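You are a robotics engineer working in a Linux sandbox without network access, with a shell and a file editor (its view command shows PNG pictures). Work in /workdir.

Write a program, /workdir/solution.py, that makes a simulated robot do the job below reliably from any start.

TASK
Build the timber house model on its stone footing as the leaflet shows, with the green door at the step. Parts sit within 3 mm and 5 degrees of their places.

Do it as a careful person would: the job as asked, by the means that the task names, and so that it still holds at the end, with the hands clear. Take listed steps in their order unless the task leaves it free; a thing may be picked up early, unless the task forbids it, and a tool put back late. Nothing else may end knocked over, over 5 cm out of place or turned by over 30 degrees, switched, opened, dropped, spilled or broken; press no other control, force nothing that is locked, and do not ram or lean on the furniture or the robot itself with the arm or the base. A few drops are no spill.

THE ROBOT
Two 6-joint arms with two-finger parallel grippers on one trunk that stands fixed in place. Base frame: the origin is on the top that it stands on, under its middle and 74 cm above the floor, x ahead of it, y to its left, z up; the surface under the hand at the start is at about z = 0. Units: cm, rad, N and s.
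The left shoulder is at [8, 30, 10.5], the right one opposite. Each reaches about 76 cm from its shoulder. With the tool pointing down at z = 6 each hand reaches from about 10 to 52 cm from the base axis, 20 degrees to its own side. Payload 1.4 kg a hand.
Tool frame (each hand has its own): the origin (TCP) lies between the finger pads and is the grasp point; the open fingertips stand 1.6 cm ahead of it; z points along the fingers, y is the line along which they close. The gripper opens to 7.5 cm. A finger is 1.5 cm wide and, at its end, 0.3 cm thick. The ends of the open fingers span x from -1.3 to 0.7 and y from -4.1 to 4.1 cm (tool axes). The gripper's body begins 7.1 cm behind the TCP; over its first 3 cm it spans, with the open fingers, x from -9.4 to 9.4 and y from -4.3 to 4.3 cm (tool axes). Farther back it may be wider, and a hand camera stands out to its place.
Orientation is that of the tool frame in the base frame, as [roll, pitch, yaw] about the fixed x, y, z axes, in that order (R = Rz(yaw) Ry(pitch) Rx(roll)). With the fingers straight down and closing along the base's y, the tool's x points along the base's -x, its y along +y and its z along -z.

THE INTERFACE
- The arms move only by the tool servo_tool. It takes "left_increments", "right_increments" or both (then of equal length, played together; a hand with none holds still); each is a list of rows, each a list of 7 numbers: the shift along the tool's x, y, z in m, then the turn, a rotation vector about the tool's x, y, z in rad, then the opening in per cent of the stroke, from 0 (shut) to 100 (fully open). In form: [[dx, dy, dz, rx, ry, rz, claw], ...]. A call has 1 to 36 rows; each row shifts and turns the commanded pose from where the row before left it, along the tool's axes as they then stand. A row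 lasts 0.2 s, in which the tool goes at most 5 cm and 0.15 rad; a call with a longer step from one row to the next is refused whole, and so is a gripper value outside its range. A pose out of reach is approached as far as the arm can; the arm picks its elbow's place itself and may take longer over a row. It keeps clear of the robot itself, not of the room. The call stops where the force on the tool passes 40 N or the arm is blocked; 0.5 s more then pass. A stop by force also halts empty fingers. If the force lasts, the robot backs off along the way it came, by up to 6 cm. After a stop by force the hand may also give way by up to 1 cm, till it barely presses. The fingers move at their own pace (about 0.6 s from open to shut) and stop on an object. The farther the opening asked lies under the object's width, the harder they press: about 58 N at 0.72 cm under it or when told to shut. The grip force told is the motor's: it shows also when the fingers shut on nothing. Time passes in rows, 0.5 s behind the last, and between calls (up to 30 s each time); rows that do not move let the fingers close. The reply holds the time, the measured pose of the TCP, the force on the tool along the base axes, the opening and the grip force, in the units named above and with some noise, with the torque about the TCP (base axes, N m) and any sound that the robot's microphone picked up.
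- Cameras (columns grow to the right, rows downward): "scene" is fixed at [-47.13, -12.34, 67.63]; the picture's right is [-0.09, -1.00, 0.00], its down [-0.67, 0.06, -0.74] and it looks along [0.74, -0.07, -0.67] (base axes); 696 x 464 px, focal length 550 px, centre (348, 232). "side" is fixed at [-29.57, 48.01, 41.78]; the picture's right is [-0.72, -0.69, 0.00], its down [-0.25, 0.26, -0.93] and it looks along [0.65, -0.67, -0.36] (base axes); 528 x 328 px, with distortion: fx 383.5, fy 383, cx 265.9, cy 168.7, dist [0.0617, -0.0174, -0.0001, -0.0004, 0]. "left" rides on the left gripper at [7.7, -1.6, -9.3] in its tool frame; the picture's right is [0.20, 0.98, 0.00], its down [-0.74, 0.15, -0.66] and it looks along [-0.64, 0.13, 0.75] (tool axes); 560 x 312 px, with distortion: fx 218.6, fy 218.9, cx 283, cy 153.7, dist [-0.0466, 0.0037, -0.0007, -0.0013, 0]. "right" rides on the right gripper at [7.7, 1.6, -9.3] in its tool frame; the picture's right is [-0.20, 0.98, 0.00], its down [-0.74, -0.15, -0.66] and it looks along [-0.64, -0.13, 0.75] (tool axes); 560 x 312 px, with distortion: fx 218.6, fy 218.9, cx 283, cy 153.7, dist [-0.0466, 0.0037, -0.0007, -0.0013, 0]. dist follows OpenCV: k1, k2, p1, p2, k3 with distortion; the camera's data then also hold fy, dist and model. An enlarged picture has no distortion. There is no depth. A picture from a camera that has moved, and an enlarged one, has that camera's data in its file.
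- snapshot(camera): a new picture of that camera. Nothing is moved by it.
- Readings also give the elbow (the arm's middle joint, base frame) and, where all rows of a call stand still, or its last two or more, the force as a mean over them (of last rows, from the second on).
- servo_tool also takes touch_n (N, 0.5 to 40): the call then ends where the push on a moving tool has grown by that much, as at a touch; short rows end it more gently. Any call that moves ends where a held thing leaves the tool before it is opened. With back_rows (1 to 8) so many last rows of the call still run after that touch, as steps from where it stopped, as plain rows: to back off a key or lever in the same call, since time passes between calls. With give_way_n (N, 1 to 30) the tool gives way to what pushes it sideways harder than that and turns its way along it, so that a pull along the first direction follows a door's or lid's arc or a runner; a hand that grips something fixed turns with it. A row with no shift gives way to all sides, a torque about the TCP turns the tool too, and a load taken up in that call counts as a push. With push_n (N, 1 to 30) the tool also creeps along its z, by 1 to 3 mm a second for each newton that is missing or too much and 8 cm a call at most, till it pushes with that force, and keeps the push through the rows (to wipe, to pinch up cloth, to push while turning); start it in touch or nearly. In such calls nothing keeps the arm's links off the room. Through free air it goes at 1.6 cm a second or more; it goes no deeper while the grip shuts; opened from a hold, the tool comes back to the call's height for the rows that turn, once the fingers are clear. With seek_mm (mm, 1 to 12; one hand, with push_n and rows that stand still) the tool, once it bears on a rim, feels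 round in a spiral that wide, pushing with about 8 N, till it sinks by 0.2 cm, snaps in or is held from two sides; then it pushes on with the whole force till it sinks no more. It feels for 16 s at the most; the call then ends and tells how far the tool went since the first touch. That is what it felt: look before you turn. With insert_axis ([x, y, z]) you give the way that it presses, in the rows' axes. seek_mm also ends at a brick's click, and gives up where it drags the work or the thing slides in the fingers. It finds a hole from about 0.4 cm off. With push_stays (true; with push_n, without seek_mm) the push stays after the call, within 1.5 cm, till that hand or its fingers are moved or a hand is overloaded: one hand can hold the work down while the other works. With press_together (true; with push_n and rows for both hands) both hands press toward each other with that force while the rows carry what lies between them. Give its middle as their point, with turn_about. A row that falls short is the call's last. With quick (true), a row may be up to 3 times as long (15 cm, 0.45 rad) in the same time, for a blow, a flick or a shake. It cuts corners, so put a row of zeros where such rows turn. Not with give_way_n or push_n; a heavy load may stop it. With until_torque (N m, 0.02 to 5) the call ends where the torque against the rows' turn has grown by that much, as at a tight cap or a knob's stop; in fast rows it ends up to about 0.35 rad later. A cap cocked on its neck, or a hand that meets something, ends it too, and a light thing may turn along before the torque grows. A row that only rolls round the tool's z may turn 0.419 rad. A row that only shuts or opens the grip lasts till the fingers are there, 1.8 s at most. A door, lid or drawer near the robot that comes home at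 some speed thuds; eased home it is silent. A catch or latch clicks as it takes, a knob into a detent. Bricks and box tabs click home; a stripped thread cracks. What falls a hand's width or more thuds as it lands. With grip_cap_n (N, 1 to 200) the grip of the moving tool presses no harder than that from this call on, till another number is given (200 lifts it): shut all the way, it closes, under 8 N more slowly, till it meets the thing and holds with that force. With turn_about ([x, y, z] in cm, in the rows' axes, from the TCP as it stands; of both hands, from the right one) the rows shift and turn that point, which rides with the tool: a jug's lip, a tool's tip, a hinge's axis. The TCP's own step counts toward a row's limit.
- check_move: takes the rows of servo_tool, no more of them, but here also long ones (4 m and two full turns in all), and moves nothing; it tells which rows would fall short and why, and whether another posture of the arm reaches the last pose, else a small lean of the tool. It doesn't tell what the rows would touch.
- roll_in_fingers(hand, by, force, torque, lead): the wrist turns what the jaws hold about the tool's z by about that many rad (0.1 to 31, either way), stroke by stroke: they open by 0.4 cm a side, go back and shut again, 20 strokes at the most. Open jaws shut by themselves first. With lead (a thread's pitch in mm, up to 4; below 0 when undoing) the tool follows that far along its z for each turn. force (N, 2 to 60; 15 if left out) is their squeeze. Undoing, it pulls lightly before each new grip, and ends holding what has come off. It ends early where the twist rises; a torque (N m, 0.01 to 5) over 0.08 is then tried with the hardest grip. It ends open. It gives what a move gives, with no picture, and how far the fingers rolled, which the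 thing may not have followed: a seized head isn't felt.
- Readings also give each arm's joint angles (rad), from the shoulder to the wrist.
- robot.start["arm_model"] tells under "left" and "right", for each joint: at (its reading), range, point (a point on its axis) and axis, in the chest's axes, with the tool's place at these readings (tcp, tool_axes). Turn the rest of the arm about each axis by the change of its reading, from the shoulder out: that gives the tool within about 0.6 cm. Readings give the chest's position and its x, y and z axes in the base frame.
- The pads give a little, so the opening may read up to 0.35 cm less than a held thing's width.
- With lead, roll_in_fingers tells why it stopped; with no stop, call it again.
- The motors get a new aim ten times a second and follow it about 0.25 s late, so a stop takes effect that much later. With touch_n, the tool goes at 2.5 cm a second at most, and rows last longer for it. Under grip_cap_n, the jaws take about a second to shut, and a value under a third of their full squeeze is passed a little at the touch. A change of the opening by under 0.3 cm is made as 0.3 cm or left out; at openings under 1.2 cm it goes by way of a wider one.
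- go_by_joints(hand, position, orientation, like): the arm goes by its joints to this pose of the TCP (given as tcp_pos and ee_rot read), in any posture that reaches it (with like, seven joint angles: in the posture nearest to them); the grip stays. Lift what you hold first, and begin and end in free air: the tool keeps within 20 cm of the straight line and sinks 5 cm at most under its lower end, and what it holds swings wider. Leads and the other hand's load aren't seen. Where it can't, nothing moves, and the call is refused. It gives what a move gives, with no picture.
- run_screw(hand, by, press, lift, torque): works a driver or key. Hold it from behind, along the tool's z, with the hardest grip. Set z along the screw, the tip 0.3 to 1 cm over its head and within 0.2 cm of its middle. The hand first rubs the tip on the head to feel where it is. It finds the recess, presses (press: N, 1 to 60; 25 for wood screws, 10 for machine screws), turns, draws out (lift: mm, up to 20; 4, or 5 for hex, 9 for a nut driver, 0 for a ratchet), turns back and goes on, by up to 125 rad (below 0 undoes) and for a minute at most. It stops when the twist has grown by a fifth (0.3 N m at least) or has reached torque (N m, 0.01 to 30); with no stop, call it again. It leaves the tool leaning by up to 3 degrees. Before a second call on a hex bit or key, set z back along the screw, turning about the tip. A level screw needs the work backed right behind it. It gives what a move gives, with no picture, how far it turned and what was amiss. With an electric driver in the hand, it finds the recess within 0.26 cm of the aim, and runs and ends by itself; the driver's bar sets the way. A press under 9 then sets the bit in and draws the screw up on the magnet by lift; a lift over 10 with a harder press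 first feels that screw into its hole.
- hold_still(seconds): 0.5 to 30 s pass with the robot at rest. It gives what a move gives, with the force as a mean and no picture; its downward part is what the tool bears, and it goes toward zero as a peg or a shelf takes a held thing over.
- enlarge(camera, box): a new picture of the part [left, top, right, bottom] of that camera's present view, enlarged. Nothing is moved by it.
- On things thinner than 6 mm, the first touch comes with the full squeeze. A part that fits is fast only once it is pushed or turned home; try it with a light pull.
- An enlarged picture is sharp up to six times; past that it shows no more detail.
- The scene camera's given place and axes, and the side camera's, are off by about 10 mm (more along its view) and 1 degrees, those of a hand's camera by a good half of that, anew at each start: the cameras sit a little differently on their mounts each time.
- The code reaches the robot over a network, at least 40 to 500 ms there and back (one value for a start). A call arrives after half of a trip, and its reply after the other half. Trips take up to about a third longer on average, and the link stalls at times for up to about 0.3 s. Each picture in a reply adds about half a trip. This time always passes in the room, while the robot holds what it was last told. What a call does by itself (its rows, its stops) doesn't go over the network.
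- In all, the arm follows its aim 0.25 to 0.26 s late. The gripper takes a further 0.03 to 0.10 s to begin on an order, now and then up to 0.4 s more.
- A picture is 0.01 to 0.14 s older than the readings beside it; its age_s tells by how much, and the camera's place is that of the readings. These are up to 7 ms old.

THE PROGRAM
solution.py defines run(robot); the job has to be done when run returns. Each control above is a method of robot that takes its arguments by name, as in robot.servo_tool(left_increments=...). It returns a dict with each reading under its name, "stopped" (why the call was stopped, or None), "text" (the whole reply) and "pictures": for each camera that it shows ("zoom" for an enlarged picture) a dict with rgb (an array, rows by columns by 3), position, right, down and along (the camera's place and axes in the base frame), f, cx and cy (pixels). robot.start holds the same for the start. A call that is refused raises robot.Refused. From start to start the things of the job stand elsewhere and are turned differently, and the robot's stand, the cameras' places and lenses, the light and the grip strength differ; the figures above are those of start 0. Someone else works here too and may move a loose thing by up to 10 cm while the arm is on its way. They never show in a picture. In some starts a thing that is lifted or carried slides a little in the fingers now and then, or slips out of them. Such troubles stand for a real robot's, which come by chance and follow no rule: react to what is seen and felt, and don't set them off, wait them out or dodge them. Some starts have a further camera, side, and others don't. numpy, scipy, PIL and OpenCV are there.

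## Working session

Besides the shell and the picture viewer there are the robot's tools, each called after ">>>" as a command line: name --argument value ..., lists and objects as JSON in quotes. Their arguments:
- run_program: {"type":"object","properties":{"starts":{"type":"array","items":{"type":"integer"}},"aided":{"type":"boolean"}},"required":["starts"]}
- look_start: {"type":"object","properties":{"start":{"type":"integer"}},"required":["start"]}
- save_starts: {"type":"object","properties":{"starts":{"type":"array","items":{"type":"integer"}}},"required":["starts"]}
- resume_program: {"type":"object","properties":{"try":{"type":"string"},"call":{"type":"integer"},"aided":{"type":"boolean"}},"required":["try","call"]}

Start 0 reads:
clock: 0.0
left_tcp_pos: [39.68, 29.66, 12.74]
left_ee_rot: [-3.137, -0.017, -3.14]
left_force: [-0.4, -0.2, -0.2]
left_wrist_torque: [-0.01, 0.0, 0.02]
left_finger_gap: 7.5
left_grip_force: 0.1
left_joint angles: [0.007, 0.447, 0.0, 1.269, 1.443, 1.566, 0.009]
left_elbow: [19.43, 29.9, 34.3]
right_tcp_pos: [39.68, -29.63, 12.51]
right_ee_rot: [3.136, -0.016, 3.138]
right_force: [0.7, 0.2, -0.2]
right_wrist_torque: [-0.03, 0.0, 0.01]
right_finger_gap: 7.5
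right_grip_force: 0.1
right_joint angles: [0.007, 0.443, 0.0, 1.283, 1.431, 1.566, 0.01]
right_elbow: [19.29, -29.9, 34.31]
chest position: [0.01, -0.0, 10.5]
chest axes: [[1.0, 0.0, 0.0], [0.0, 1.0, 0.0], [0.0, 0.0, 1.0]]
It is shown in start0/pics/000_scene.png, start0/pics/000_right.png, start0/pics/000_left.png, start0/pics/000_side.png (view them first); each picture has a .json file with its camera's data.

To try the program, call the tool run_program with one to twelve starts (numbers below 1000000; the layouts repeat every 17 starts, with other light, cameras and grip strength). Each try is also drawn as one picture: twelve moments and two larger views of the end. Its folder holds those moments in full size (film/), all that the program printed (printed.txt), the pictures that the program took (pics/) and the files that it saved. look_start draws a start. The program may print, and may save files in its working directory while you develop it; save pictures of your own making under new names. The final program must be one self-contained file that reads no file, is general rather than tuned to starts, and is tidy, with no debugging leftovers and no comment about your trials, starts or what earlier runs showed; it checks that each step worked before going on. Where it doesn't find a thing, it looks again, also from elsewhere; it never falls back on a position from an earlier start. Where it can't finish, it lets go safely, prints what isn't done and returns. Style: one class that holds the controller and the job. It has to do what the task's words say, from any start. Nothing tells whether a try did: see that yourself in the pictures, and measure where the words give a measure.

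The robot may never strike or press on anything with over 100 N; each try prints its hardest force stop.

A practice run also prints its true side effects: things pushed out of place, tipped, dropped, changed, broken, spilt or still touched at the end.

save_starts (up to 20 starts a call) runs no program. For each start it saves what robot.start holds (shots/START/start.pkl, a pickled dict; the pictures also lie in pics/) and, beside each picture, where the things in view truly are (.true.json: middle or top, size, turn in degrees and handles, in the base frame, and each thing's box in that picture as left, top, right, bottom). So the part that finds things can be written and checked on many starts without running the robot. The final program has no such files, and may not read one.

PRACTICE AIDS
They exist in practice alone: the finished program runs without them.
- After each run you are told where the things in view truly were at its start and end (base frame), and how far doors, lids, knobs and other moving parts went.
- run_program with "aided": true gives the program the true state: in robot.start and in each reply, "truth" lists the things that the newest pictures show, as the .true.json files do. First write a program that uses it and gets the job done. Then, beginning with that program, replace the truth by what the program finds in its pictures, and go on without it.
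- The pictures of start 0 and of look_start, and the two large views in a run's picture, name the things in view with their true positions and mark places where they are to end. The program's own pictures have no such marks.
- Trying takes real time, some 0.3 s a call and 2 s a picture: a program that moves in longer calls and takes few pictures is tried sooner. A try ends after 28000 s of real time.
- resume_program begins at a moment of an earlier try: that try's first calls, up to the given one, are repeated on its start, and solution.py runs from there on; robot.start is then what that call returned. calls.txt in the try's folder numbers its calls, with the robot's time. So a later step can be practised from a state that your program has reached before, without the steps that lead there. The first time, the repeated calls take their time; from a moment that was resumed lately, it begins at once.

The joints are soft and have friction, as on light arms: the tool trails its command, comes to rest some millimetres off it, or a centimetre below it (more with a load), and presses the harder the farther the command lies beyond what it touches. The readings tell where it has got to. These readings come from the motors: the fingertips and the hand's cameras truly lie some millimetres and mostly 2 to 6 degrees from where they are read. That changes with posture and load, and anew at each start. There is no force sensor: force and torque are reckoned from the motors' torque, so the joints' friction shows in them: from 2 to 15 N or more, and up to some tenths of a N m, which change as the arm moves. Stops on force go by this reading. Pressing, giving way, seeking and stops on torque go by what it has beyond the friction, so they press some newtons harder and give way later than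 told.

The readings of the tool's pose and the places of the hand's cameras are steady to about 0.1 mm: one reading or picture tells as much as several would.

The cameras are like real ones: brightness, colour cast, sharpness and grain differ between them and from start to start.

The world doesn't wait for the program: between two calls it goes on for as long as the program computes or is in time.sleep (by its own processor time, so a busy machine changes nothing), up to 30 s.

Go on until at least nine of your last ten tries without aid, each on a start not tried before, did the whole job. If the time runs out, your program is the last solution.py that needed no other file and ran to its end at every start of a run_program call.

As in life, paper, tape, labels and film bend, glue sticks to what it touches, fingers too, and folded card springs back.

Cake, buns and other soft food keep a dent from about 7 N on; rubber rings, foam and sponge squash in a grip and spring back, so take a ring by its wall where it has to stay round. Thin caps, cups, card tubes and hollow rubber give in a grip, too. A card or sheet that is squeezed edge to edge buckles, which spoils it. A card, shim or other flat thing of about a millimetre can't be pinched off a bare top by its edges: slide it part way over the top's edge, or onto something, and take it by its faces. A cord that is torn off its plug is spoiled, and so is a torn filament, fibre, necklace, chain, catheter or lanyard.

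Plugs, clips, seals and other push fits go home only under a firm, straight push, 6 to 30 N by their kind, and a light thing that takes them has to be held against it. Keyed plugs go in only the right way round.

```bash
cd /workdir; ls -laR . | head -50; cat start0/pics/*.json; nproc; free -g; python3 -c "import sys,cv2,scipy,numpy;print(sys.version,cv2.__version__,scipy.__version__,numpy.__version__)"; pip list 2>/dev/null
```

```text
.:
total 16
drwxr-xr-x  4 agent agent 4096 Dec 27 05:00 .
drwxr-xr-x 22 root  root  4096 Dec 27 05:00 ..
drwxr-xr-x  2 agent agent 4096 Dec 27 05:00 pics
drwxr-xr-x  3 agent agent 4096 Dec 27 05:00 start0

./pics:
total 8
drwxr-xr-x 2 agent agent 4096 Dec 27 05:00 .
drwxr-xr-x 4 agent agent 4096 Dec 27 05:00 ..

./start0:
total 12
drwxr-xr-x 3 agent agent 4096 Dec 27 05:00 .
drwxr-xr-x 4 agent agent 4096 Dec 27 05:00 ..
drwxr-xr-x 2 agent agent 4096 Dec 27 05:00 pics

./start0/pics:
total 1276
drwxr-xr-x 2 agent agent   4096 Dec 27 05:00 .
drwxr-xr-x 3 agent agent   4096 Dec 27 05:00 ..
-rw-r--r-- 1 agent agent    276 Jan  1  1970 000_left.json
-rw-r--r-- 1 agent agent 230039 Jan  1  1970 000_left.png
-rw-r--r-- 1 agent agent    277 Jan  1  1970 000_right.json
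-rw-r--r-- 1 agent agent 224892 Jan  1  1970 000_right.png
-rw-r--r-- 1 agent agent    198 Jan  1  1970 000_scene.json
-rw-r--r-- 1 agent agent 527209 Jan  1  1970 000_scene.png
-rw-r--r-- 1 agent agent    276 Jan  1  1970 000_side.json
-rw-r--r-- 1 agent agent 292796 Jan  1  1970 000_side.png
{"position": [32.12, 28.05, 22.24], "right": [-0.2054, 0.9787, -0.0004], "down": [0.7497, 0.1576, 0.6427], "along": [0.6291, 0.1318, -0.7661], "f": 218.6, "cx": 283.0, "cy": 153.7, "fy": 218.9, "dist": [-0.0466, 0.0037, -0.0007, -0.0013, 0], "model": "radial", "age_s": 0.029}{"position": [32.15, -28.01, 21.94], "right": [0.2048, 0.9788, 0.0018], "down": [0.7492, -0.1579, 0.6432], "along": [0.6299, -0.1304, -0.7657], "f": 218.6, "cx": 283.0, "cy": 153.7, "fy": 218.9, "dist": [-0.0466, 0.0037, -0.0007, -0.0013, 0], "model": "radial", "age_s": 0.047}{"position": [-47.13, -12.34, 67.63], "right": [-0.0911, -0.9958, 0.0], "down": [-0.6683, 0.0612, -0.7414], "along": [0.7383, -0.0676, -0.6711], "f": 550.2, "cx": 348.0, "cy": 232.0, "age_s": 0.044}{"position": [-29.57, 48.01, 41.78], "right": [-0.7202, -0.6937, 0.0], "down": [-0.2527, 0.2623, -0.9313], "along": [0.6461, -0.6708, -0.3642], "f": 383.5, "cx": 265.9, "cy": 168.7, "fy": 383.0, "dist": [0.0617, -0.0174, -0.0001, -0.0004, 0], "model": "radial", "age_s": 0.04}2
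               total        used        free      shared  buff/cache   available
Mem:               3           0           3           0           0           3
Swap:              0           0           0
3.13.15 (main, Aug  5 2026, 12:25:43) [GCC 15.3.0] 4.12.0 1.16.1 2.3.5
```

View /workdir/start0/pics/000_scene.png

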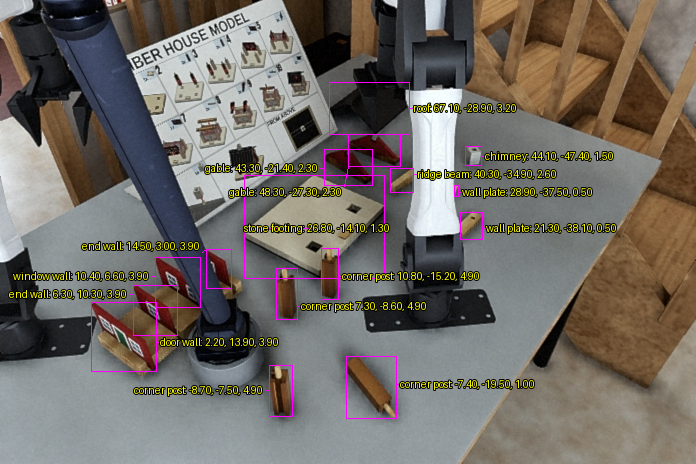

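View /workdir/start0/pics/000_right.png

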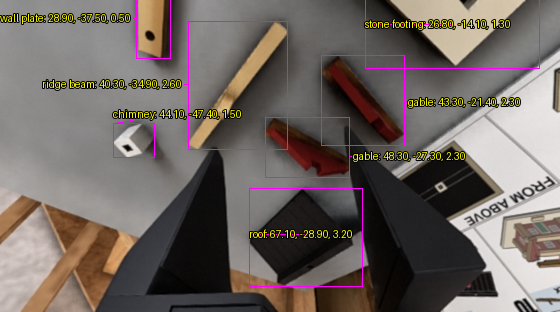

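View /workdir/start0/pics/000_left.png

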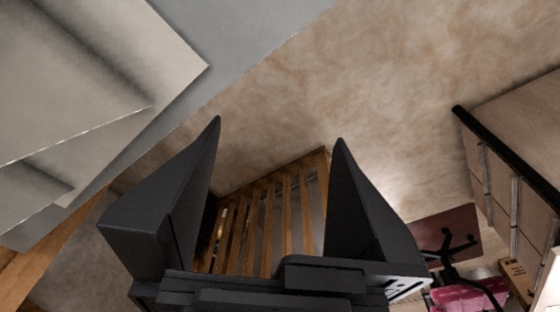

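View /workdir/start0/pics/000_side.png

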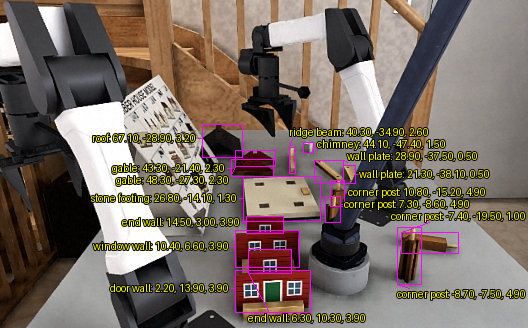

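>>> save_starts --starts '[0,1,2,3,4,5,6,7,8,9,10,11,12,13,14,15,16]'

```text
shots/0: start.pkl, pics/000_scene.true.json, pics/000_right.true.json, pics/000_left.true.json, pics/000_side.true.json
shots/1: start.pkl, pics/000_scene.true.json, pics/000_right.true.json, pics/000_left.true.json, pics/000_side.true.json
shots/2: start.pkl, pics/000_scene.true.json, pics/000_right.true.json, pics/000_left.true.json, pics/000_side.true.json
shots/3: start.pkl, pics/000_scene.true.json, pics/000_right.true.json, pics/000_left.true.json, pics/000_side.true.json
shots/4: start.pkl, pics/000_scene.true.json, pics/000_right.true.json, pics/000_left.true.json, pics/000_side.true.json
shots/5: start.pkl, pics/000_scene.true.json, pics/000_right.true.json, pics/000_left.true.json, pics/000_side.true.json
shots/6: start.pkl, pics/000_scene.true.json, pics/000_right.true.json, pics/000_left.true.json, pics/000_side.true.json
shots/7: start.pkl, pics/000_scene.true.json, pics/000_right.true.json, pics/000_left.true.json, pics/000_side.true.json
shots/8: start.pkl, pics/000_scene.true.json, pics/000_right.true.json, pics/000_left.true.json, pics/000_side.true.json
shots/9: start.pkl, pics/000_scene.true.json, pics/000_right.true.json, pics/000_left.true.json, pics/000_side.true.json
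shots/10: start.pkl, pics/000_scene.true.json, pics/000_right.true.json, pics/000_left.true.json, pics/000_side.true.json
shots/11: start.pkl, pics/000_scene.true.json, pics/000_right.true.json, pics/000_left.true.json, pics/000_side.true.json
shots/12: start.pkl, pics/000_scene.true.json, pics/000_right.true.json, pics/000_left.true.json, pics/000_side.true.json
shots/13: start.pkl, pics/000_scene.true.json, pics/000_right.true.json, pics/000_left.true.json, pics/000_side.true.json
shots/14: start.pkl, pics/000_scene.true.json, pics/000_right.true.json, pics/000_left.true.json, pics/000_side.true.json
shots/15: start.pkl, pics/000_scene.true.json, pics/000_right.true.json, pics/000_left.true.json, pics/000_side.true.json
shots/16: start.pkl, pics/000_scene.true.json, pics/000_right.true.json, pics/000_left.true.json, pics/000_side.true.json
```

```bash
cd /workdir; ls -R shots/0; cat shots/0/pics/000_scene.true.json; python3 -c "
import pickle
s=pickle.load(open('shots/0/start.pkl','rb'))
for k,v in s.items():
    if k=='pictures':
        for c,p in v.items(): print(c,{a:(b.shape if a=='rgb' else b) for a,b in p.items()})
    else: print(k,':',v)
"
```

```text
shots/0:
pics
start.pkl

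shots/0/pics:
000_left.json
000_left.png
000_left.true.json
000_right.json
000_right.png
000_right.true.json
000_scene.json
000_scene.png
000_scene.true.json
000_side.json
000_side.png
000_side.true.json
{"time_s": 0.0, "things": [{"name": "stone footing", "centre": [26.8, -14.1, 1.3], "size": [20.0, 16.0, 2.5], "yaw": -40.0, "tilt": 0, "foot_top_z": [0.0, 2.5], "box": [244, 175, 384, 278]}, {"name": "corner post", "centre": [10.8, -15.2, 4.9], "size": [2.0, 2.0, 9.8], "yaw": -28.0, "tilt": 0, "foot_top_z": [0.0, 9.8], "box": [321, 248, 338, 299]}, {"name": "corner post", "centre": [-7.4, -19.5, 1.0], "size": [2.0, 2.0, 9.8], "yaw": -59.0, "tilt": 90, "foot_top_z": [0.0, 2.0], "box": [346, 356, 396, 418]}, {"name": "corner post", "centre": [7.3, -8.6, 4.9], "size": [2.0, 2.0, 9.8], "yaw": -19.0, "tilt": 0, "foot_top_z": [0.0, 9.8], "box": [276, 268, 297, 319]}, {"name": "corner post", "centre": [-8.7, -7.5, 4.9], "size": [2.0, 2.0, 9.8], "yaw": 81.0, "tilt": 0, "foot_top_z": [0.0, 9.8], "box": [269, 365, 292, 416]}, {"name": "window wall", "centre": [10.4, 6.6, 3.9], "size": [10.8, 0.6, 6.5], "yaw": 48.0, "tilt": 0, "foot_top_z": [0.6, 7.1], "box": [155, 257, 200, 307]}, {"name": "end wall", "centre": [14.5, 3.0, 3.9], "size": [6.9, 0.6, 6.5], "yaw": 48.0, "tilt": 0, "foot_top_z": [0.6, 7.1], "box": [206, 249, 231, 288]}, {"name": "end wall", "centre": [6.3, 10.3, 3.9], "size": [6.9, 0.6, 6.5], "yaw": 48.0, "tilt": 0, "foot_top_z": [0.6, 7.1], "box": [133, 285, 177, 335]}, {"name": "door wall", "centre": [2.2, 13.9, 3.9], "size": [10.9, 0.6, 6.5], "yaw": 48.0, "tilt": 0, "foot_top_z": [0.6, 7.1], "box": [91, 302, 156, 371]}, {"name": "wall plate", "centre": [28.9, -37.5, 0.5], "size": [15.2, 2.0, 1.0], "yaw": -29.0, "tilt": 0, "foot_top_z": [0.0, 1.0], "box": [454, 185,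 458, 196]}, {"name": "wall plate", "centre": [21.3, -38.1, 0.5], "size": [15.2, 2.0, 1.0], "yaw": -46.0, "tilt": 0, "foot_top_z": [0.0, 1.0], "box": [460, 212, 482, 239]}, {"name": "gable", "centre": [43.3, -21.4, 2.3], "size": [2.0, 11.6, 4.7], "yaw": -50.0, "tilt": 0, "foot_top_z": [0.0, 4.7], "box": [324, 149, 372, 185]}, {"name": "gable", "centre": [48.3, -27.3, 2.3], "size": [2.0, 11.6, 4.7], "yaw": -39.0, "tilt": 0, "foot_top_z": [0.0, 4.7], "box": [348, 134, 400, 166]}, {"name": "ridge beam", "centre": [40.3, -34.9, 2.6], "size": [15.6, 1.2, 5.2], "yaw": -48.0, "tilt": 0, "foot_top_z": [0.0, 5.2], "box": [390, 168, 413, 192]}, {"name": "roof", "centre": [67.1, -28.9, 3.2], "size": [17.2, 14.4, 6.4], "yaw": -39.0, "tilt": 0, "foot_top_z": [0.0, 6.4], "box": [329, 82, 409, 134]}, {"name": "chimney", "centre": [44.1, -47.4, 1.5], "size": [2.2, 2.2, 3.0], "yaw": -79.0, "tilt": 0, "foot_top_z": [0.0, 3.0], "box": [465, 146, 481, 165]}]}stopped : None
text : clock: 0.0
left_tcp_pos: [39.68, 29.66, 12.74]
left_ee_rot: [-3.137, -0.017, -3.14]
left_force: [-0.4, -0.2, -0.2]
left_wrist_torque: [-0.01, 0.0, 0.02]
left_finger_gap: 7.5
left_grip_force: 0.1
left_joint angles: [0.007, 0.447, 0.0, 1.269, 1.443, 1.566, 0.009]
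left_elbow: [19.43, 29.9, 34.3]
right_tcp_pos: [39.68, -29.63, 12.51]
right_ee_rot: [3.136, -0.016, 3.138]
right_force: [0.7, 0.2, -0.2]
right_wrist_torque: [-0.03, 0.0, 0.01]
right_finger_gap: 7.5
right_grip_force: 0.1
right_joint angles: [0.007, 0.443, 0.0, 1.283, 1.431, 1.566, 0.01]
right_elbow: [19.29, -29.9, 34.31]
chest position: [0.01, -0.0, 10.5]
chest axes: [[1.0, 0.0, 0.0], [0.0, 1.0, 0.0], [0.0, 0.0, 1.0]]
clock : 0.0
left_tcp_pos : [39.68, 29.66, 12.74]
left_ee_rot : [-3.137, -0.017, -3.14]
left_force : [-0.4, -0.2, -0.2]
left_wrist_torque : [-0.01, 0.0, 0.02]
left_finger_gap : 7.5
left_grip_force : 0.1
left_joint angles : [0.007, 0.447, 0.0, 1.269, 1.443, 1.566, 0.009]
left_elbow : [19.43, 29.9, 34.3]
right_tcp_pos : [39.68, -29.63, 12.51]
right_ee_rot : [3.136, -0.016, 3.138]
right_force : [0.7, 0.2, -0.2]
right_wrist_torque : [-0.03, 0.0, 0.01]
right_finger_gap : 7.5
right_grip_force : 0.1
right_joint angles : [0.007, 0.443, 0.0, 1.283, 1.431, 1.566, 0.01]
right_elbow : [19.29, -29.9, 34.31]
chest position : [0.01, -0.0, 10.5]
chest axes : [[1.0, 0.0, 0.0], [0.0, 1.0, 0.0], [0.0, 0.0, 1.0]]
scene {'position': array([-47.13, -12.34,  67.63]), 'right': array([-0.0911, -0.9958,  0.    ]), 'down': array([-0.6683,  0.0612, -0.7414]), 'along': array([ 0.7383, -0.0676, -0.6711]), 'f': 550.2, 'cx': 348.0, 'cy': 232.0, 'age_s': 0.044, 'rgb': (464, 696, 3)}
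right {'position': array([ 32.15, -28.01,  21.94]), 'right': array([0.2048, 0.9788, 0.0018]), 'down': array([ 0.7492, -0.1579,  0.6432]), 'along': array([ 0.6299, -0.1304, -0.7657]), 'f': 218.6, 'cx': 283.0, 'cy': 153.7, 'fy': 218.9, 'dist': array([-0.0466,  0.0037, -0.0007, -0.0013,  0.    ]), 'model': 'radial', 'age_s': 0.047, 'rgb': (312, 560, 3)}
left {'position': array([32.12, 28.05, 22.24]), 'right': array([-2.054e-01,  9.787e-01, -4.000e-04]), 'down': array([0.7497, 0.1576, 0.6427]), 'along': array([ 0.6291,  0.1318, -0.7661]), 'f': 218.6, 'cx': 283.0, 'cy': 153.7, 'fy': 218.9, 'dist': array([-0.0466,  0.0037, -0.0007, -0.0013,  0.    ]), 'model': 'radial', 'age_s': 0.029, 'rgb': (312, 560, 3)}
side {'position': array([-29.57,  48.01,  41.78]), 'right': array([-0.7202, -0.6937,  0.    ]), 'down': array([-0.2527,  0.2623, -0.9313]), 'along': array([ 0.6461, -0.6708, -0.3642]), 'f': 383.5, 'cx': 265.9, 'cy': 168.7, 'fy': 383.0, 'dist': array([ 0.0617, -0.0174, -0.0001, -0.0004,  0.    ]), 'model': 'radial', 'age_s': 0.04, 'rgb': (328, 528, 3)}
arm_model : {'left': {'at': [0.00733, 0.44628, 0.0, 1.26903, 1.44321, 1.56626, 0.00873], 'range': [[-2.58309, 3.01942], [-1.53589, 2.05949], [0.0, 0.0], [0.03491, 3.05433], [-1.53589, 1.53589], [0.03491, 3.10669], [-2.05949, 2.05949]], 'point': [[6.0, 30.0, -4.09], [8.0, 29.98, 0.0], [8.0, 29.98, 0.0], [19.4, 29.9, 23.82], [44.5, 29.71, 26.22], [48.33, 29.69, 18.76], [44.32, 29.7, 15.3]], 'axis': [[0.0, 0.0, -1.0], [0.0074, 1.0, 0.0], [0.0, 0.0, 0.0], [0.0074, 1.0, 0.0], [0.0074, 1.0, 0.0], [0.9998, -0.0073, -0.017], [0.0171, 0.0044, 0.9998]], 'slides': [False, False, False, False, False, False, False], 'tcp': [39.69, 29.64, 2.27], 'tool_axes': [[-0.9999, -0.0014, 0.0171], [-0.0015, 1.0, -0.0044], [-0.0171, -0.0044, -0.9998]]},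 'right': {'at': [0.00698, 0.44384, 0.0, 1.28264, 1.43117, 1.56573, 0.00977], 'range': [[-2.58309, 3.01942], [-1.53589, 2.05949], [0.0, 0.0], [0.03491, 3.05433], [-1.53589, 1.53589], [0.03491, 3.10669], [-2.05949, 2.05949]], 'point': [[6.0, -30.0, -4.09], [8.0, -29.98, 0.0], [8.0, -29.98, 0.0], [19.34, -29.9, 23.84], [44.47, -29.73, 25.97], [48.3, -29.7, 18.51], [44.29, -29.71, 15.04]], 'axis': [[0.0, 0.0, 1.0], [-0.007, 1.0, 0.0], [0.0, 0.0, 0.0], [-0.007, 1.0, 0.0], [-0.007, 1.0, 0.0], [-0.9998, -0.007, 0.0162], [-0.0162, 0.005, -0.9999]], 'slides': [False, False, False, False, False, False, False], 'tcp': [39.68, -29.64, 2.02], 'tool_axes': [[-0.9999, 0.0027, 0.0162], [0.0028, 1.0, 0.005], [-0.0162, 0.005, -0.9999]]}}
```

```bash
cd /workdir; mkdir -p v; cat > mont.py <<'E'
import sys,cv2,numpy as np
def mont(files,out,cols,scale=1.0,label=True):
    ims=[]
    for f in files:
        im=cv2.imread(f) if isinstance(f,str) else f
        if im is None: continue
        im=cv2.resize(im,None,fx=scale,fy=scale,interpolation=cv2.INTER_CUBIC if scale>1 else cv2.INTER_AREA)
        if label and isinstance(f,str): cv2.putText(im,f[-32:],(3,12),0,0.4,(0,255,255),1)
        ims.append(im)
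    h=max(i.shape[0] for i in ims);w=max(i.shape[1] for i in ims)
    rows=(len(ims)+cols-1)//cols
    M=np.zeros((rows*h,cols*w,3),np.uint8)
    for k,i in enumerate(ims):
        M[k//cols*h:k//cols*h+i.shape[0],k%cols*w:k%cols*w+i.shape[1]]=i
    cv2.imwrite(out,M)
if __name__=='__main__':
    mont(sys.argv[4:],sys.argv[1],int(sys.argv[2]),float(sys.argv[3]))
E
python3 mont.py v/a.png 2 1 shots/{0,1,2,3,4,5}/pics/000_scene.png; python3 mont.py v/b.png 2 1 shots/{6,7,8,9,10,11}/pics/000_scene.png; python3 mont.py v/c.png 2 1 shots/{12,13,14,15,16}/pics/000_scene.png
python3 - <<'E'
import json,pickle
for s in range(17):
    T={}
    for c in ['scene','side','left','right']:
        try: t=json.load(open(f'shots/{s}/pics/000_{c}.true.json'))['things']
        except: continue
        for x in t: T[(x['name'],tuple(x['centre']))]=x
    st=pickle.load(open(f'shots/{s}/start.pkl','rb'))
    print('start',s,len(T),st['left_tcp_pos'],st['right_tcp_pos'],st['chest position'],list(st['pictures']),st['pictures']['scene']['position'])
    print('   '+'; '.join(f"{x['name'][:8]} {x['centre'][0]:.0f},{x['centre'][1]:.0f} y{x['yaw']:.0f}"+(f" t{x['tilt']}" if x['tilt'] else '') for x in T.values()))
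E
```

```text
start 0 16 [39.68, 29.66, 12.74] [39.68, -29.63, 12.51] [0.01, -0.0, 10.5] ['scene', 'right', 'left', 'side'] [-47.13 -12.34  67.63]
   stone fo 27,-14 y-40; corner p 11,-15 y-28; corner p -7,-20 y-59 t90; corner p 7,-9 y-19; corner p -9,-8 y81; window w 10,7 y48; end wall 14,3 y48; end wall 6,10 y48; door wal 2,14 y48; wall pla 29,-38 y-29; wall pla 21,-38 y-46; gable 43,-21 y-50; gable 48,-27 y-39; ridge be 40,-35 y-48; roof 67,-29 y-39; chimney 44,-47 y-79
start 1 16 [39.42, 29.55, 11.54] [39.75, -29.56, 12.03] [-0.01, 0.0, 10.5] ['scene', 'right', 'left', 'side'] [-19.25 -69.86 104.31]
   stone fo 39,17 y-84; corner p 20,22 y-87; corner p 16,36 y-14; corner p 24,40 y-120; corner p 29,56 y4; window w 36,38 y-25; end wall 34,33 y-25; end wall 38,43 y-25; door wal 41,48 y-25; wall pla 14,3 y-104; wall pla 22,-12 y-90; gable 38,0 y-90; gable 37,-7 y-115; ridge be 30,-8 y-90; roof 44,-21 y-88; chimney 27,-24 y-78
start 2 16 [39.69, 29.65, 11.39] [39.84, -29.61, 12.05] [-0.02, 0.0, 10.5] ['scene', 'right', 'left', 'side'] [127.89  57.66 141.12]
   stone fo 33,16 y-82; corner p 22,30 y-108; corner p 17,29 y38; corner p 17,39 y-73; corner p 20,49 y-23; window w 40,43 y6; end wall 41,37 y6; end wall 39,48 y6; door wal 39,54 y6; wall pla 12,5 y-95; wall pla 19,-2 y-88; gable 41,-0 y-87; gable 41,-7 y-89; ridge be 32,-13 y-77; roof 50,-20 y-123; chimney 35,-26 y-111
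start 3 16 [39.52, 29.63, 11.75] [39.71, -29.59, 12.16] [-0.01, 0.01, 10.5] ['scene', 'right', 'left', 'side'] [-78.96 -78.6  124.82]
   stone fo 35,17 y-105; corner p 22,31 y-75; corner p 25,38 y-28; corner p 19,46 y-94; corner p 22,51 y-1; window w 35,38 y-7; end wall 34,33 y-7; end wall 35,44 y-7; door wal 36,49 y-7; wall pla 9,6 y-85; wall pla 17,-3 y-92; gable 39,-2 y-83; gable 41,-9 y-99; ridge be 29,-8 y-94; roof 42,-25 y-112; chimney 24,-13 y-56
start 4 16 [39.72, 29.68, 12.16] [39.52, -29.61, 12.29] [-0.01, 0.02, 10.49] ['scene', 'right', 'left', 'side'] [ 93.38  64.08 109.17]
   stone fo 38,14 y-88; corner p 25,29 y-124; corner p 17,37 y30; corner p 16,42 y-61; corner p 14,48 y32; window w 36,41 y-1; end wall 36,36 y-1; end wall 36,47 y-1; door wal 36,52 y-1; wall pla 17,-9 y-54; wall pla 26,-10 y-90; gable 39,0 y-89; gable 42,-10 y-87; ridge be 32,-11 y-74; roof 48,-24 y-77; chimney 18,-22 y-89
start 5 16 [39.51, 29.57, 11.53] [39.77, -29.6, 12.05] [-0.02, -0.0, 10.5] ['scene', 'right', 'left', 'side'] [-26.49 -34.79  74.27]
   stone fo 36,13 y-93; corner p 21,30 y-70; corner p 35,26 y18; corner p 26,39 y-106; corner p 28,56 y17; window w 38,42 y-8; end wall 37,36 y-8; end wall 38,47 y-8; door wal 39,52 y-8; wall pla 20,6 y-93; wall pla 25,-8 y-90; gable 39,-2 y-99; gable 40,-6 y-90; ridge be 29,-10 y-84; roof 49,-20 y-102; chimney 28,-22 y-79
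start 6 16 [39.67, 29.63, 12.47] [39.78, -29.59, 12.11] [0.01, -0.01, 10.51] ['scene', 'right', 'left', 'side'] [-19.52 -50.39  70.71]
   stone fo 38,15 y-111; corner p 17,24 y-99; corner p 24,38 y26; corner p 31,43 y-125; corner p 32,55 y25; window w 43,37 y14; end wall 44,32 y14; end wall 41,42 y14; door wal 40,48 y14; wall pla 15,-10 y-68; wall pla 25,-10 y-95; gable 39,-0 y-94; gable 39,-7 y-83; ridge be 29,-8 y-90; roof 43,-22 y-112; chimney 29,-27 y-125
start 7 16 [19.67, 52.44, 11.67] [39.65, -29.58, 12.09] [-0.01, 0.01, 10.51] ['scene', 'right', 'left', 'side'] [-26.27 -60.13 109.27]
   stone fo 34,16 y-86; corner p 20,28 y-54; corner p 29,44 y-26; corner p 21,42 y-93; corner p 26,54 y8; window w 39,43 y4; end wall 39,37 y4; end wall 38,48 y4; door wal 38,54 y4; wall pla 20,-0 y-90; wall pla 24,-7 y-89; gable 41,-1 y-95; gable 41,-7 y-86; ridge be 31,-10 y-83; roof 45,-22 y-73; chimney 30,-26 y-75
start 8 16 [20.59, 51.97, 12.35] [39.77, -29.63, 12.07] [0.01, -0.01, 10.5] ['scene', 'right', 'left', 'side'] [82.69 56.43 71.59]
   stone fo 37,15 y-85; corner p 34,34 y-72; corner p 20,27 y6; corner p 20,35 y-111; corner p 15,39 y16; window w 44,39 y4; end wall 44,33 y4; end wall 44,44 y4; door wal 43,50 y4; wall pla 19,-1 y-81; wall pla 24,-7 y-95; gable 40,1 y-96; gable 39,-8 y-56; ridge be 30,-9 y-100; roof 42,-23 y-88; chimney 22,-22 y-110
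start 9 16 [20.0, 52.42, 12.53] [39.69, -29.61, 12.1] [0.02, 0.01, 10.5] ['scene', 'right', 'left', 'side'] [-12.57 -53.77  72.05]
   stone fo 36,15 y-67; corner p 14,22 y-68; corner p 28,31 y-6; corner p 19,36 y-128; corner p 28,52 y-23; window w 36,43 y-6; end wall 36,37 y-6; end wall 37,48 y-6; door wal 38,54 y-6; wall pla 18,-1 y-78; wall pla 24,-7 y-96; gable 41,-1 y-103; gable 38,-7 y-91; ridge be 30,-8 y-90; roof 50,-24 y-112; chimney 30,-24 y-129
start 10 16 [19.23, 52.57, 11.34] [39.79, -29.58, 12.07] [0.0, -0.02, 10.49] ['scene', 'right', 'left', 'side'] [-29.87 -46.29  68.92]
   stone fo 36,16 y-56; corner p 29,33 y-80; corner p 23,35 y-15; corner p 29,42 y-60; corner p 13,47 y-27; window w 37,42 y2; end wall 38,37 y2; end wall 37,48 y2; door wal 37,53 y2; wall pla 15,-1 y-104; wall pla 22,-7 y-101; gable 38,-2 y-90; gable 38,-9 y-90; ridge be 29,-9 y-85; roof 47,-23 y-66; chimney 18,-23 y-118
start 11 16 [39.57, 29.58, 11.51] [39.74, -29.53, 12.09] [-0.0, -0.0, 10.5] ['scene', 'right', 'left', 'side'] [103.    78.14  89.26]
   stone fo 39,13 y-100; corner p 19,18 y-65; corner p 21,26 y-19; corner p 26,30 y-64; corner p 13,36 y0; window w 38,38 y-8; end wall 38,33 y-8; end wall 39,44 y-8; door wal 40,49 y-8; wall pla 18,-8 y-97; wall pla 25,-14 y-90; gable 39,-1 y-91; gable 38,-6 y-105; ridge be 29,-13 y-89; roof 48,-24 y-80; chimney 36,-27 y-60
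start 12 16 [39.72, 29.6, 12.56] [39.71, -29.6, 12.05] [-0.01, 0.0, 10.5] ['scene', 'right', 'left', 'side'] [-26.39 -48.34  67.51]
   stone fo 41,15 y-95; corner p 28,24 y-66; corner p 28,32 y0; corner p 18,44 y-122; corner p 15,51 y13; window w 41,39 y32; end wall 44,35 y32; end wall 38,44 y32; door wal 36,49 y32; wall pla 11,-3 y-87; wall pla 21,-1 y-56; gable 44,-1 y-82; gable 42,-8 y-97; ridge be 32,-8 y-87; roof 49,-21 y-97; chimney 17,-15 y-101
start 13 16 [24.92, 60.19, 10.55] [39.81, -29.6, 12.35] [0.0, -0.01, 10.5] ['scene', 'right', 'left', 'side'] [-23.18 -29.46  83.96]
   stone fo 38,18 y-98; corner p 23,25 y-96; corner p 21,32 y-15; corner p 27,46 y-97; corner p 21,38 y-10; window w 39,42 y-2; end wall 39,37 y-2; end wall 39,48 y-2; door wal 40,53 y-2; wall pla 18,-13 y-89; wall pla 26,-6 y-82; gable 41,-0 y-84; gable 39,-6 y-105; ridge be 31,-5 y-90; roof 46,-20 y-87; chimney 33,-26 y-124
start 14 16 [39.74, 29.65, 11.49] [39.84, -29.62, 12.21] [0.01, -0.02, 10.51] ['scene', 'right', 'left', 'side'] [-97.31  15.92 128.19]
   stone fo 30,-13 y-36; corner p 12,-19 y-56; corner p 2,-9 y13; corner p 1,-18 y-6; corner p -2,-12 y65; window w 12,5 y38; end wall 15,0 y38; end wall 8,9 y38; door wal 5,13 y38; wall pla 26,-46 y-10; wall pla 29,-34 y-34; gable 43,-22 y-58; gable 49,-29 y-48; ridge be 43,-37 y-45; roof 67,-30 y-49; house le 49,0 y-47
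start 15 16 [39.65, 29.61, 12.53] [39.59, -29.58, 12.22] [-0.0, 0.0, 10.48] ['scene', 'right', 'left', 'side'] [-15.71  33.58  94.58]
   stone fo 40,-3 y-90; corner p 22,14 y-104; corner p 23,19 y31; corner p 13,19 y-112; corner p 19,32 y7; window w 41,20 y-13; end wall 40,15 y-13; end wall 42,26 y-13; door wal 44,31 y-13; wall pla 20,-19 y-97; wall pla 25,-28 y-90; gable 39,-22 y-81; gable 39,-28 y-94; ridge be 30,-26 y-88; roof 45,-41 y-78; chimney 31,-38 y-111
start 16 16 [39.6, 29.62, 11.56] [39.7, -29.61, 12.13] [-0.01, 0.0, 10.51] ['scene', 'right', 'left', 'side'] [-12.03 107.5   94.04]
   stone fo 36,14 y-83; corner p 30,30 y-60; corner p 24,31 y15; corner p 19,40 y-62; corner p 18,53 y9; window w 41,40 y9; end wall 42,34 y9; end wall 40,45 y9; door wal 40,51 y9; wall pla 15,-7 y-72; wall pla 24,-7 y-88; gable 41,-2 y-91; gable 38,-8 y-79; ridge be 29,-6 y-88; roof 43,-23 y-76; chimney 24,-18 y-113
```

View /workdir/v/a.png

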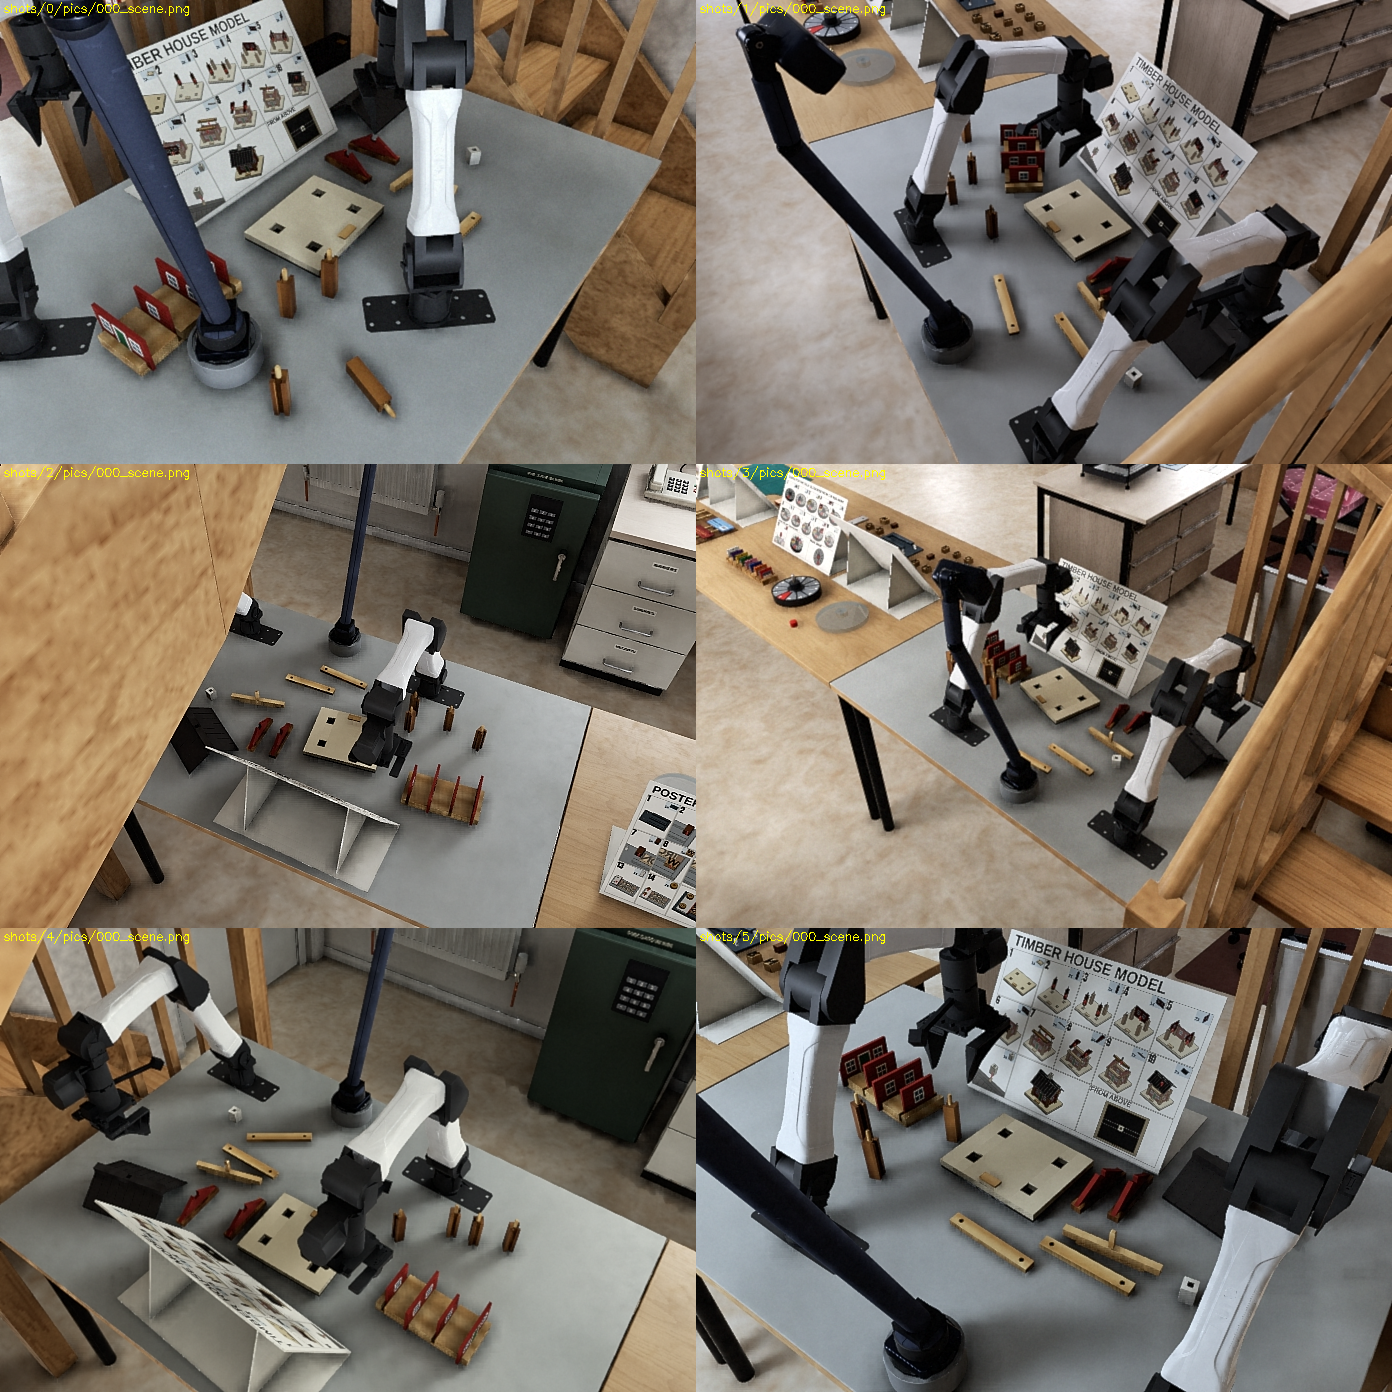

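View /workdir/v/b.png

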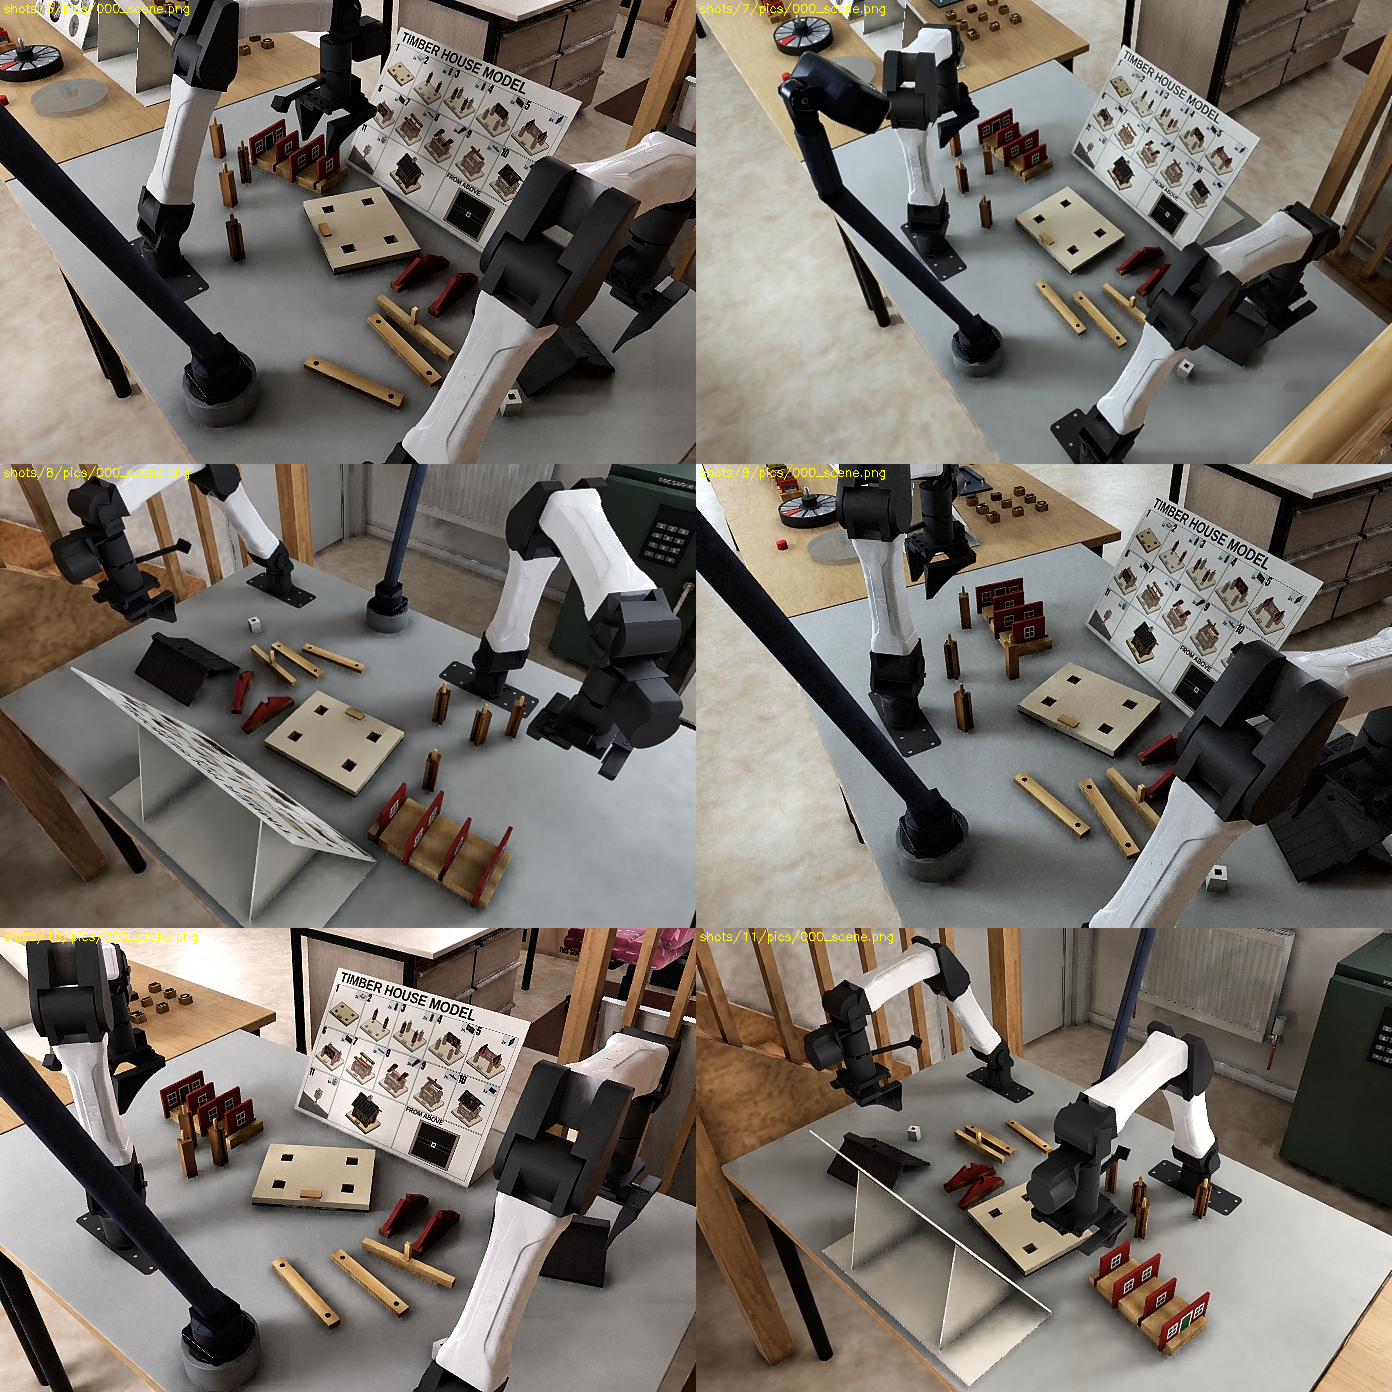

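View /workdir/v/c.png

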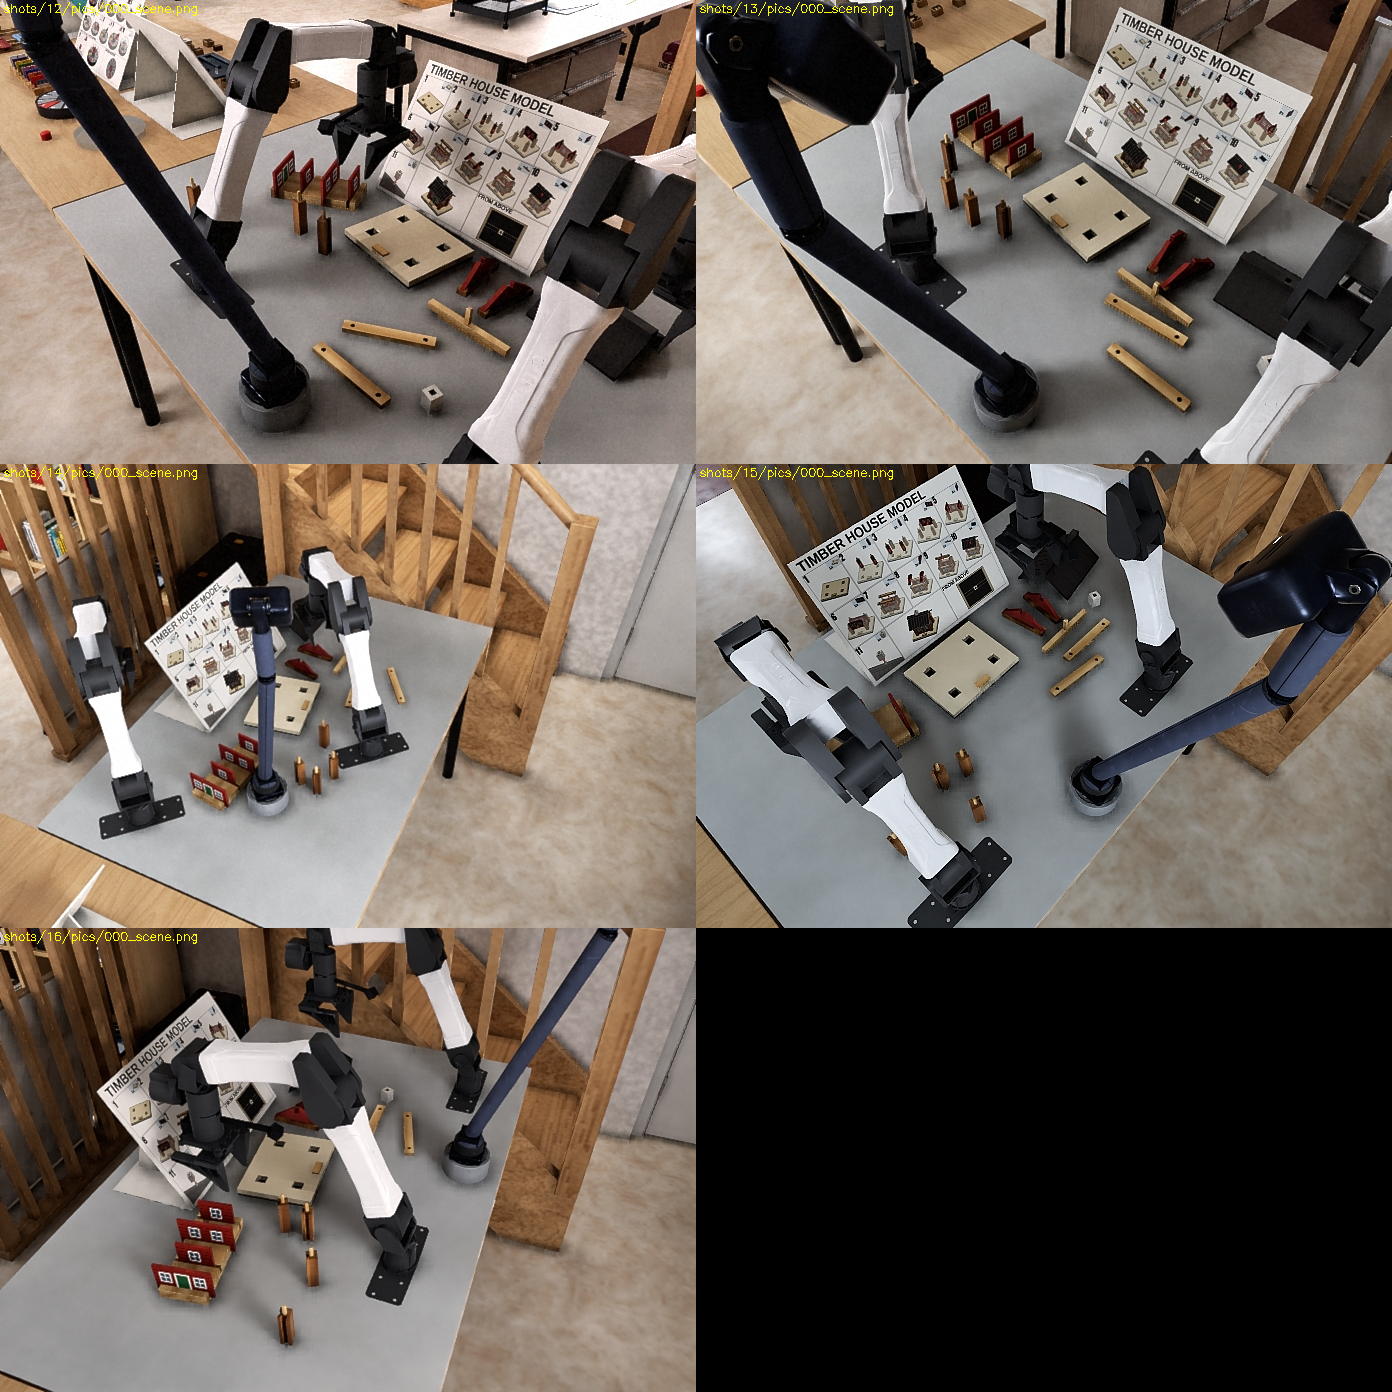

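```bash
cd /workdir; cat > solution.py <<'E'
import cv2, numpy as np
def run(robot):
    def z(name,cam,box):
        r=robot.enlarge(camera=cam,box=box)
        p=r['pictures']['zoom']
        print(name,{k:(v.shape if k=='rgb' else v) for k,v in p.items()})
    # start 5
    z('all','scene',[265,0,535,245])
    for b in [[295,25,385,105],[365,35,455,115],[435,45,525,130],[280,75,370,150],[345,95,435,175],[415,110,505,190],[265,120,355,195],[310,130,400,205],[385,155,485,240]]:
        z('x','scene',b)
    z('posts','scene',[135,150,275,260])
    z('walls','scene',[135,105,255,205])
    z('foot','scene',[235,175,405,300])
    z('gab','scene',[365,225,465,300])
    z('plates','scene',[245,275,475,380])
    z('chim','scene',[460,330,520,390])
    z('roof','scene',[455,210,555,320])
E
```

```text
(no output)
```

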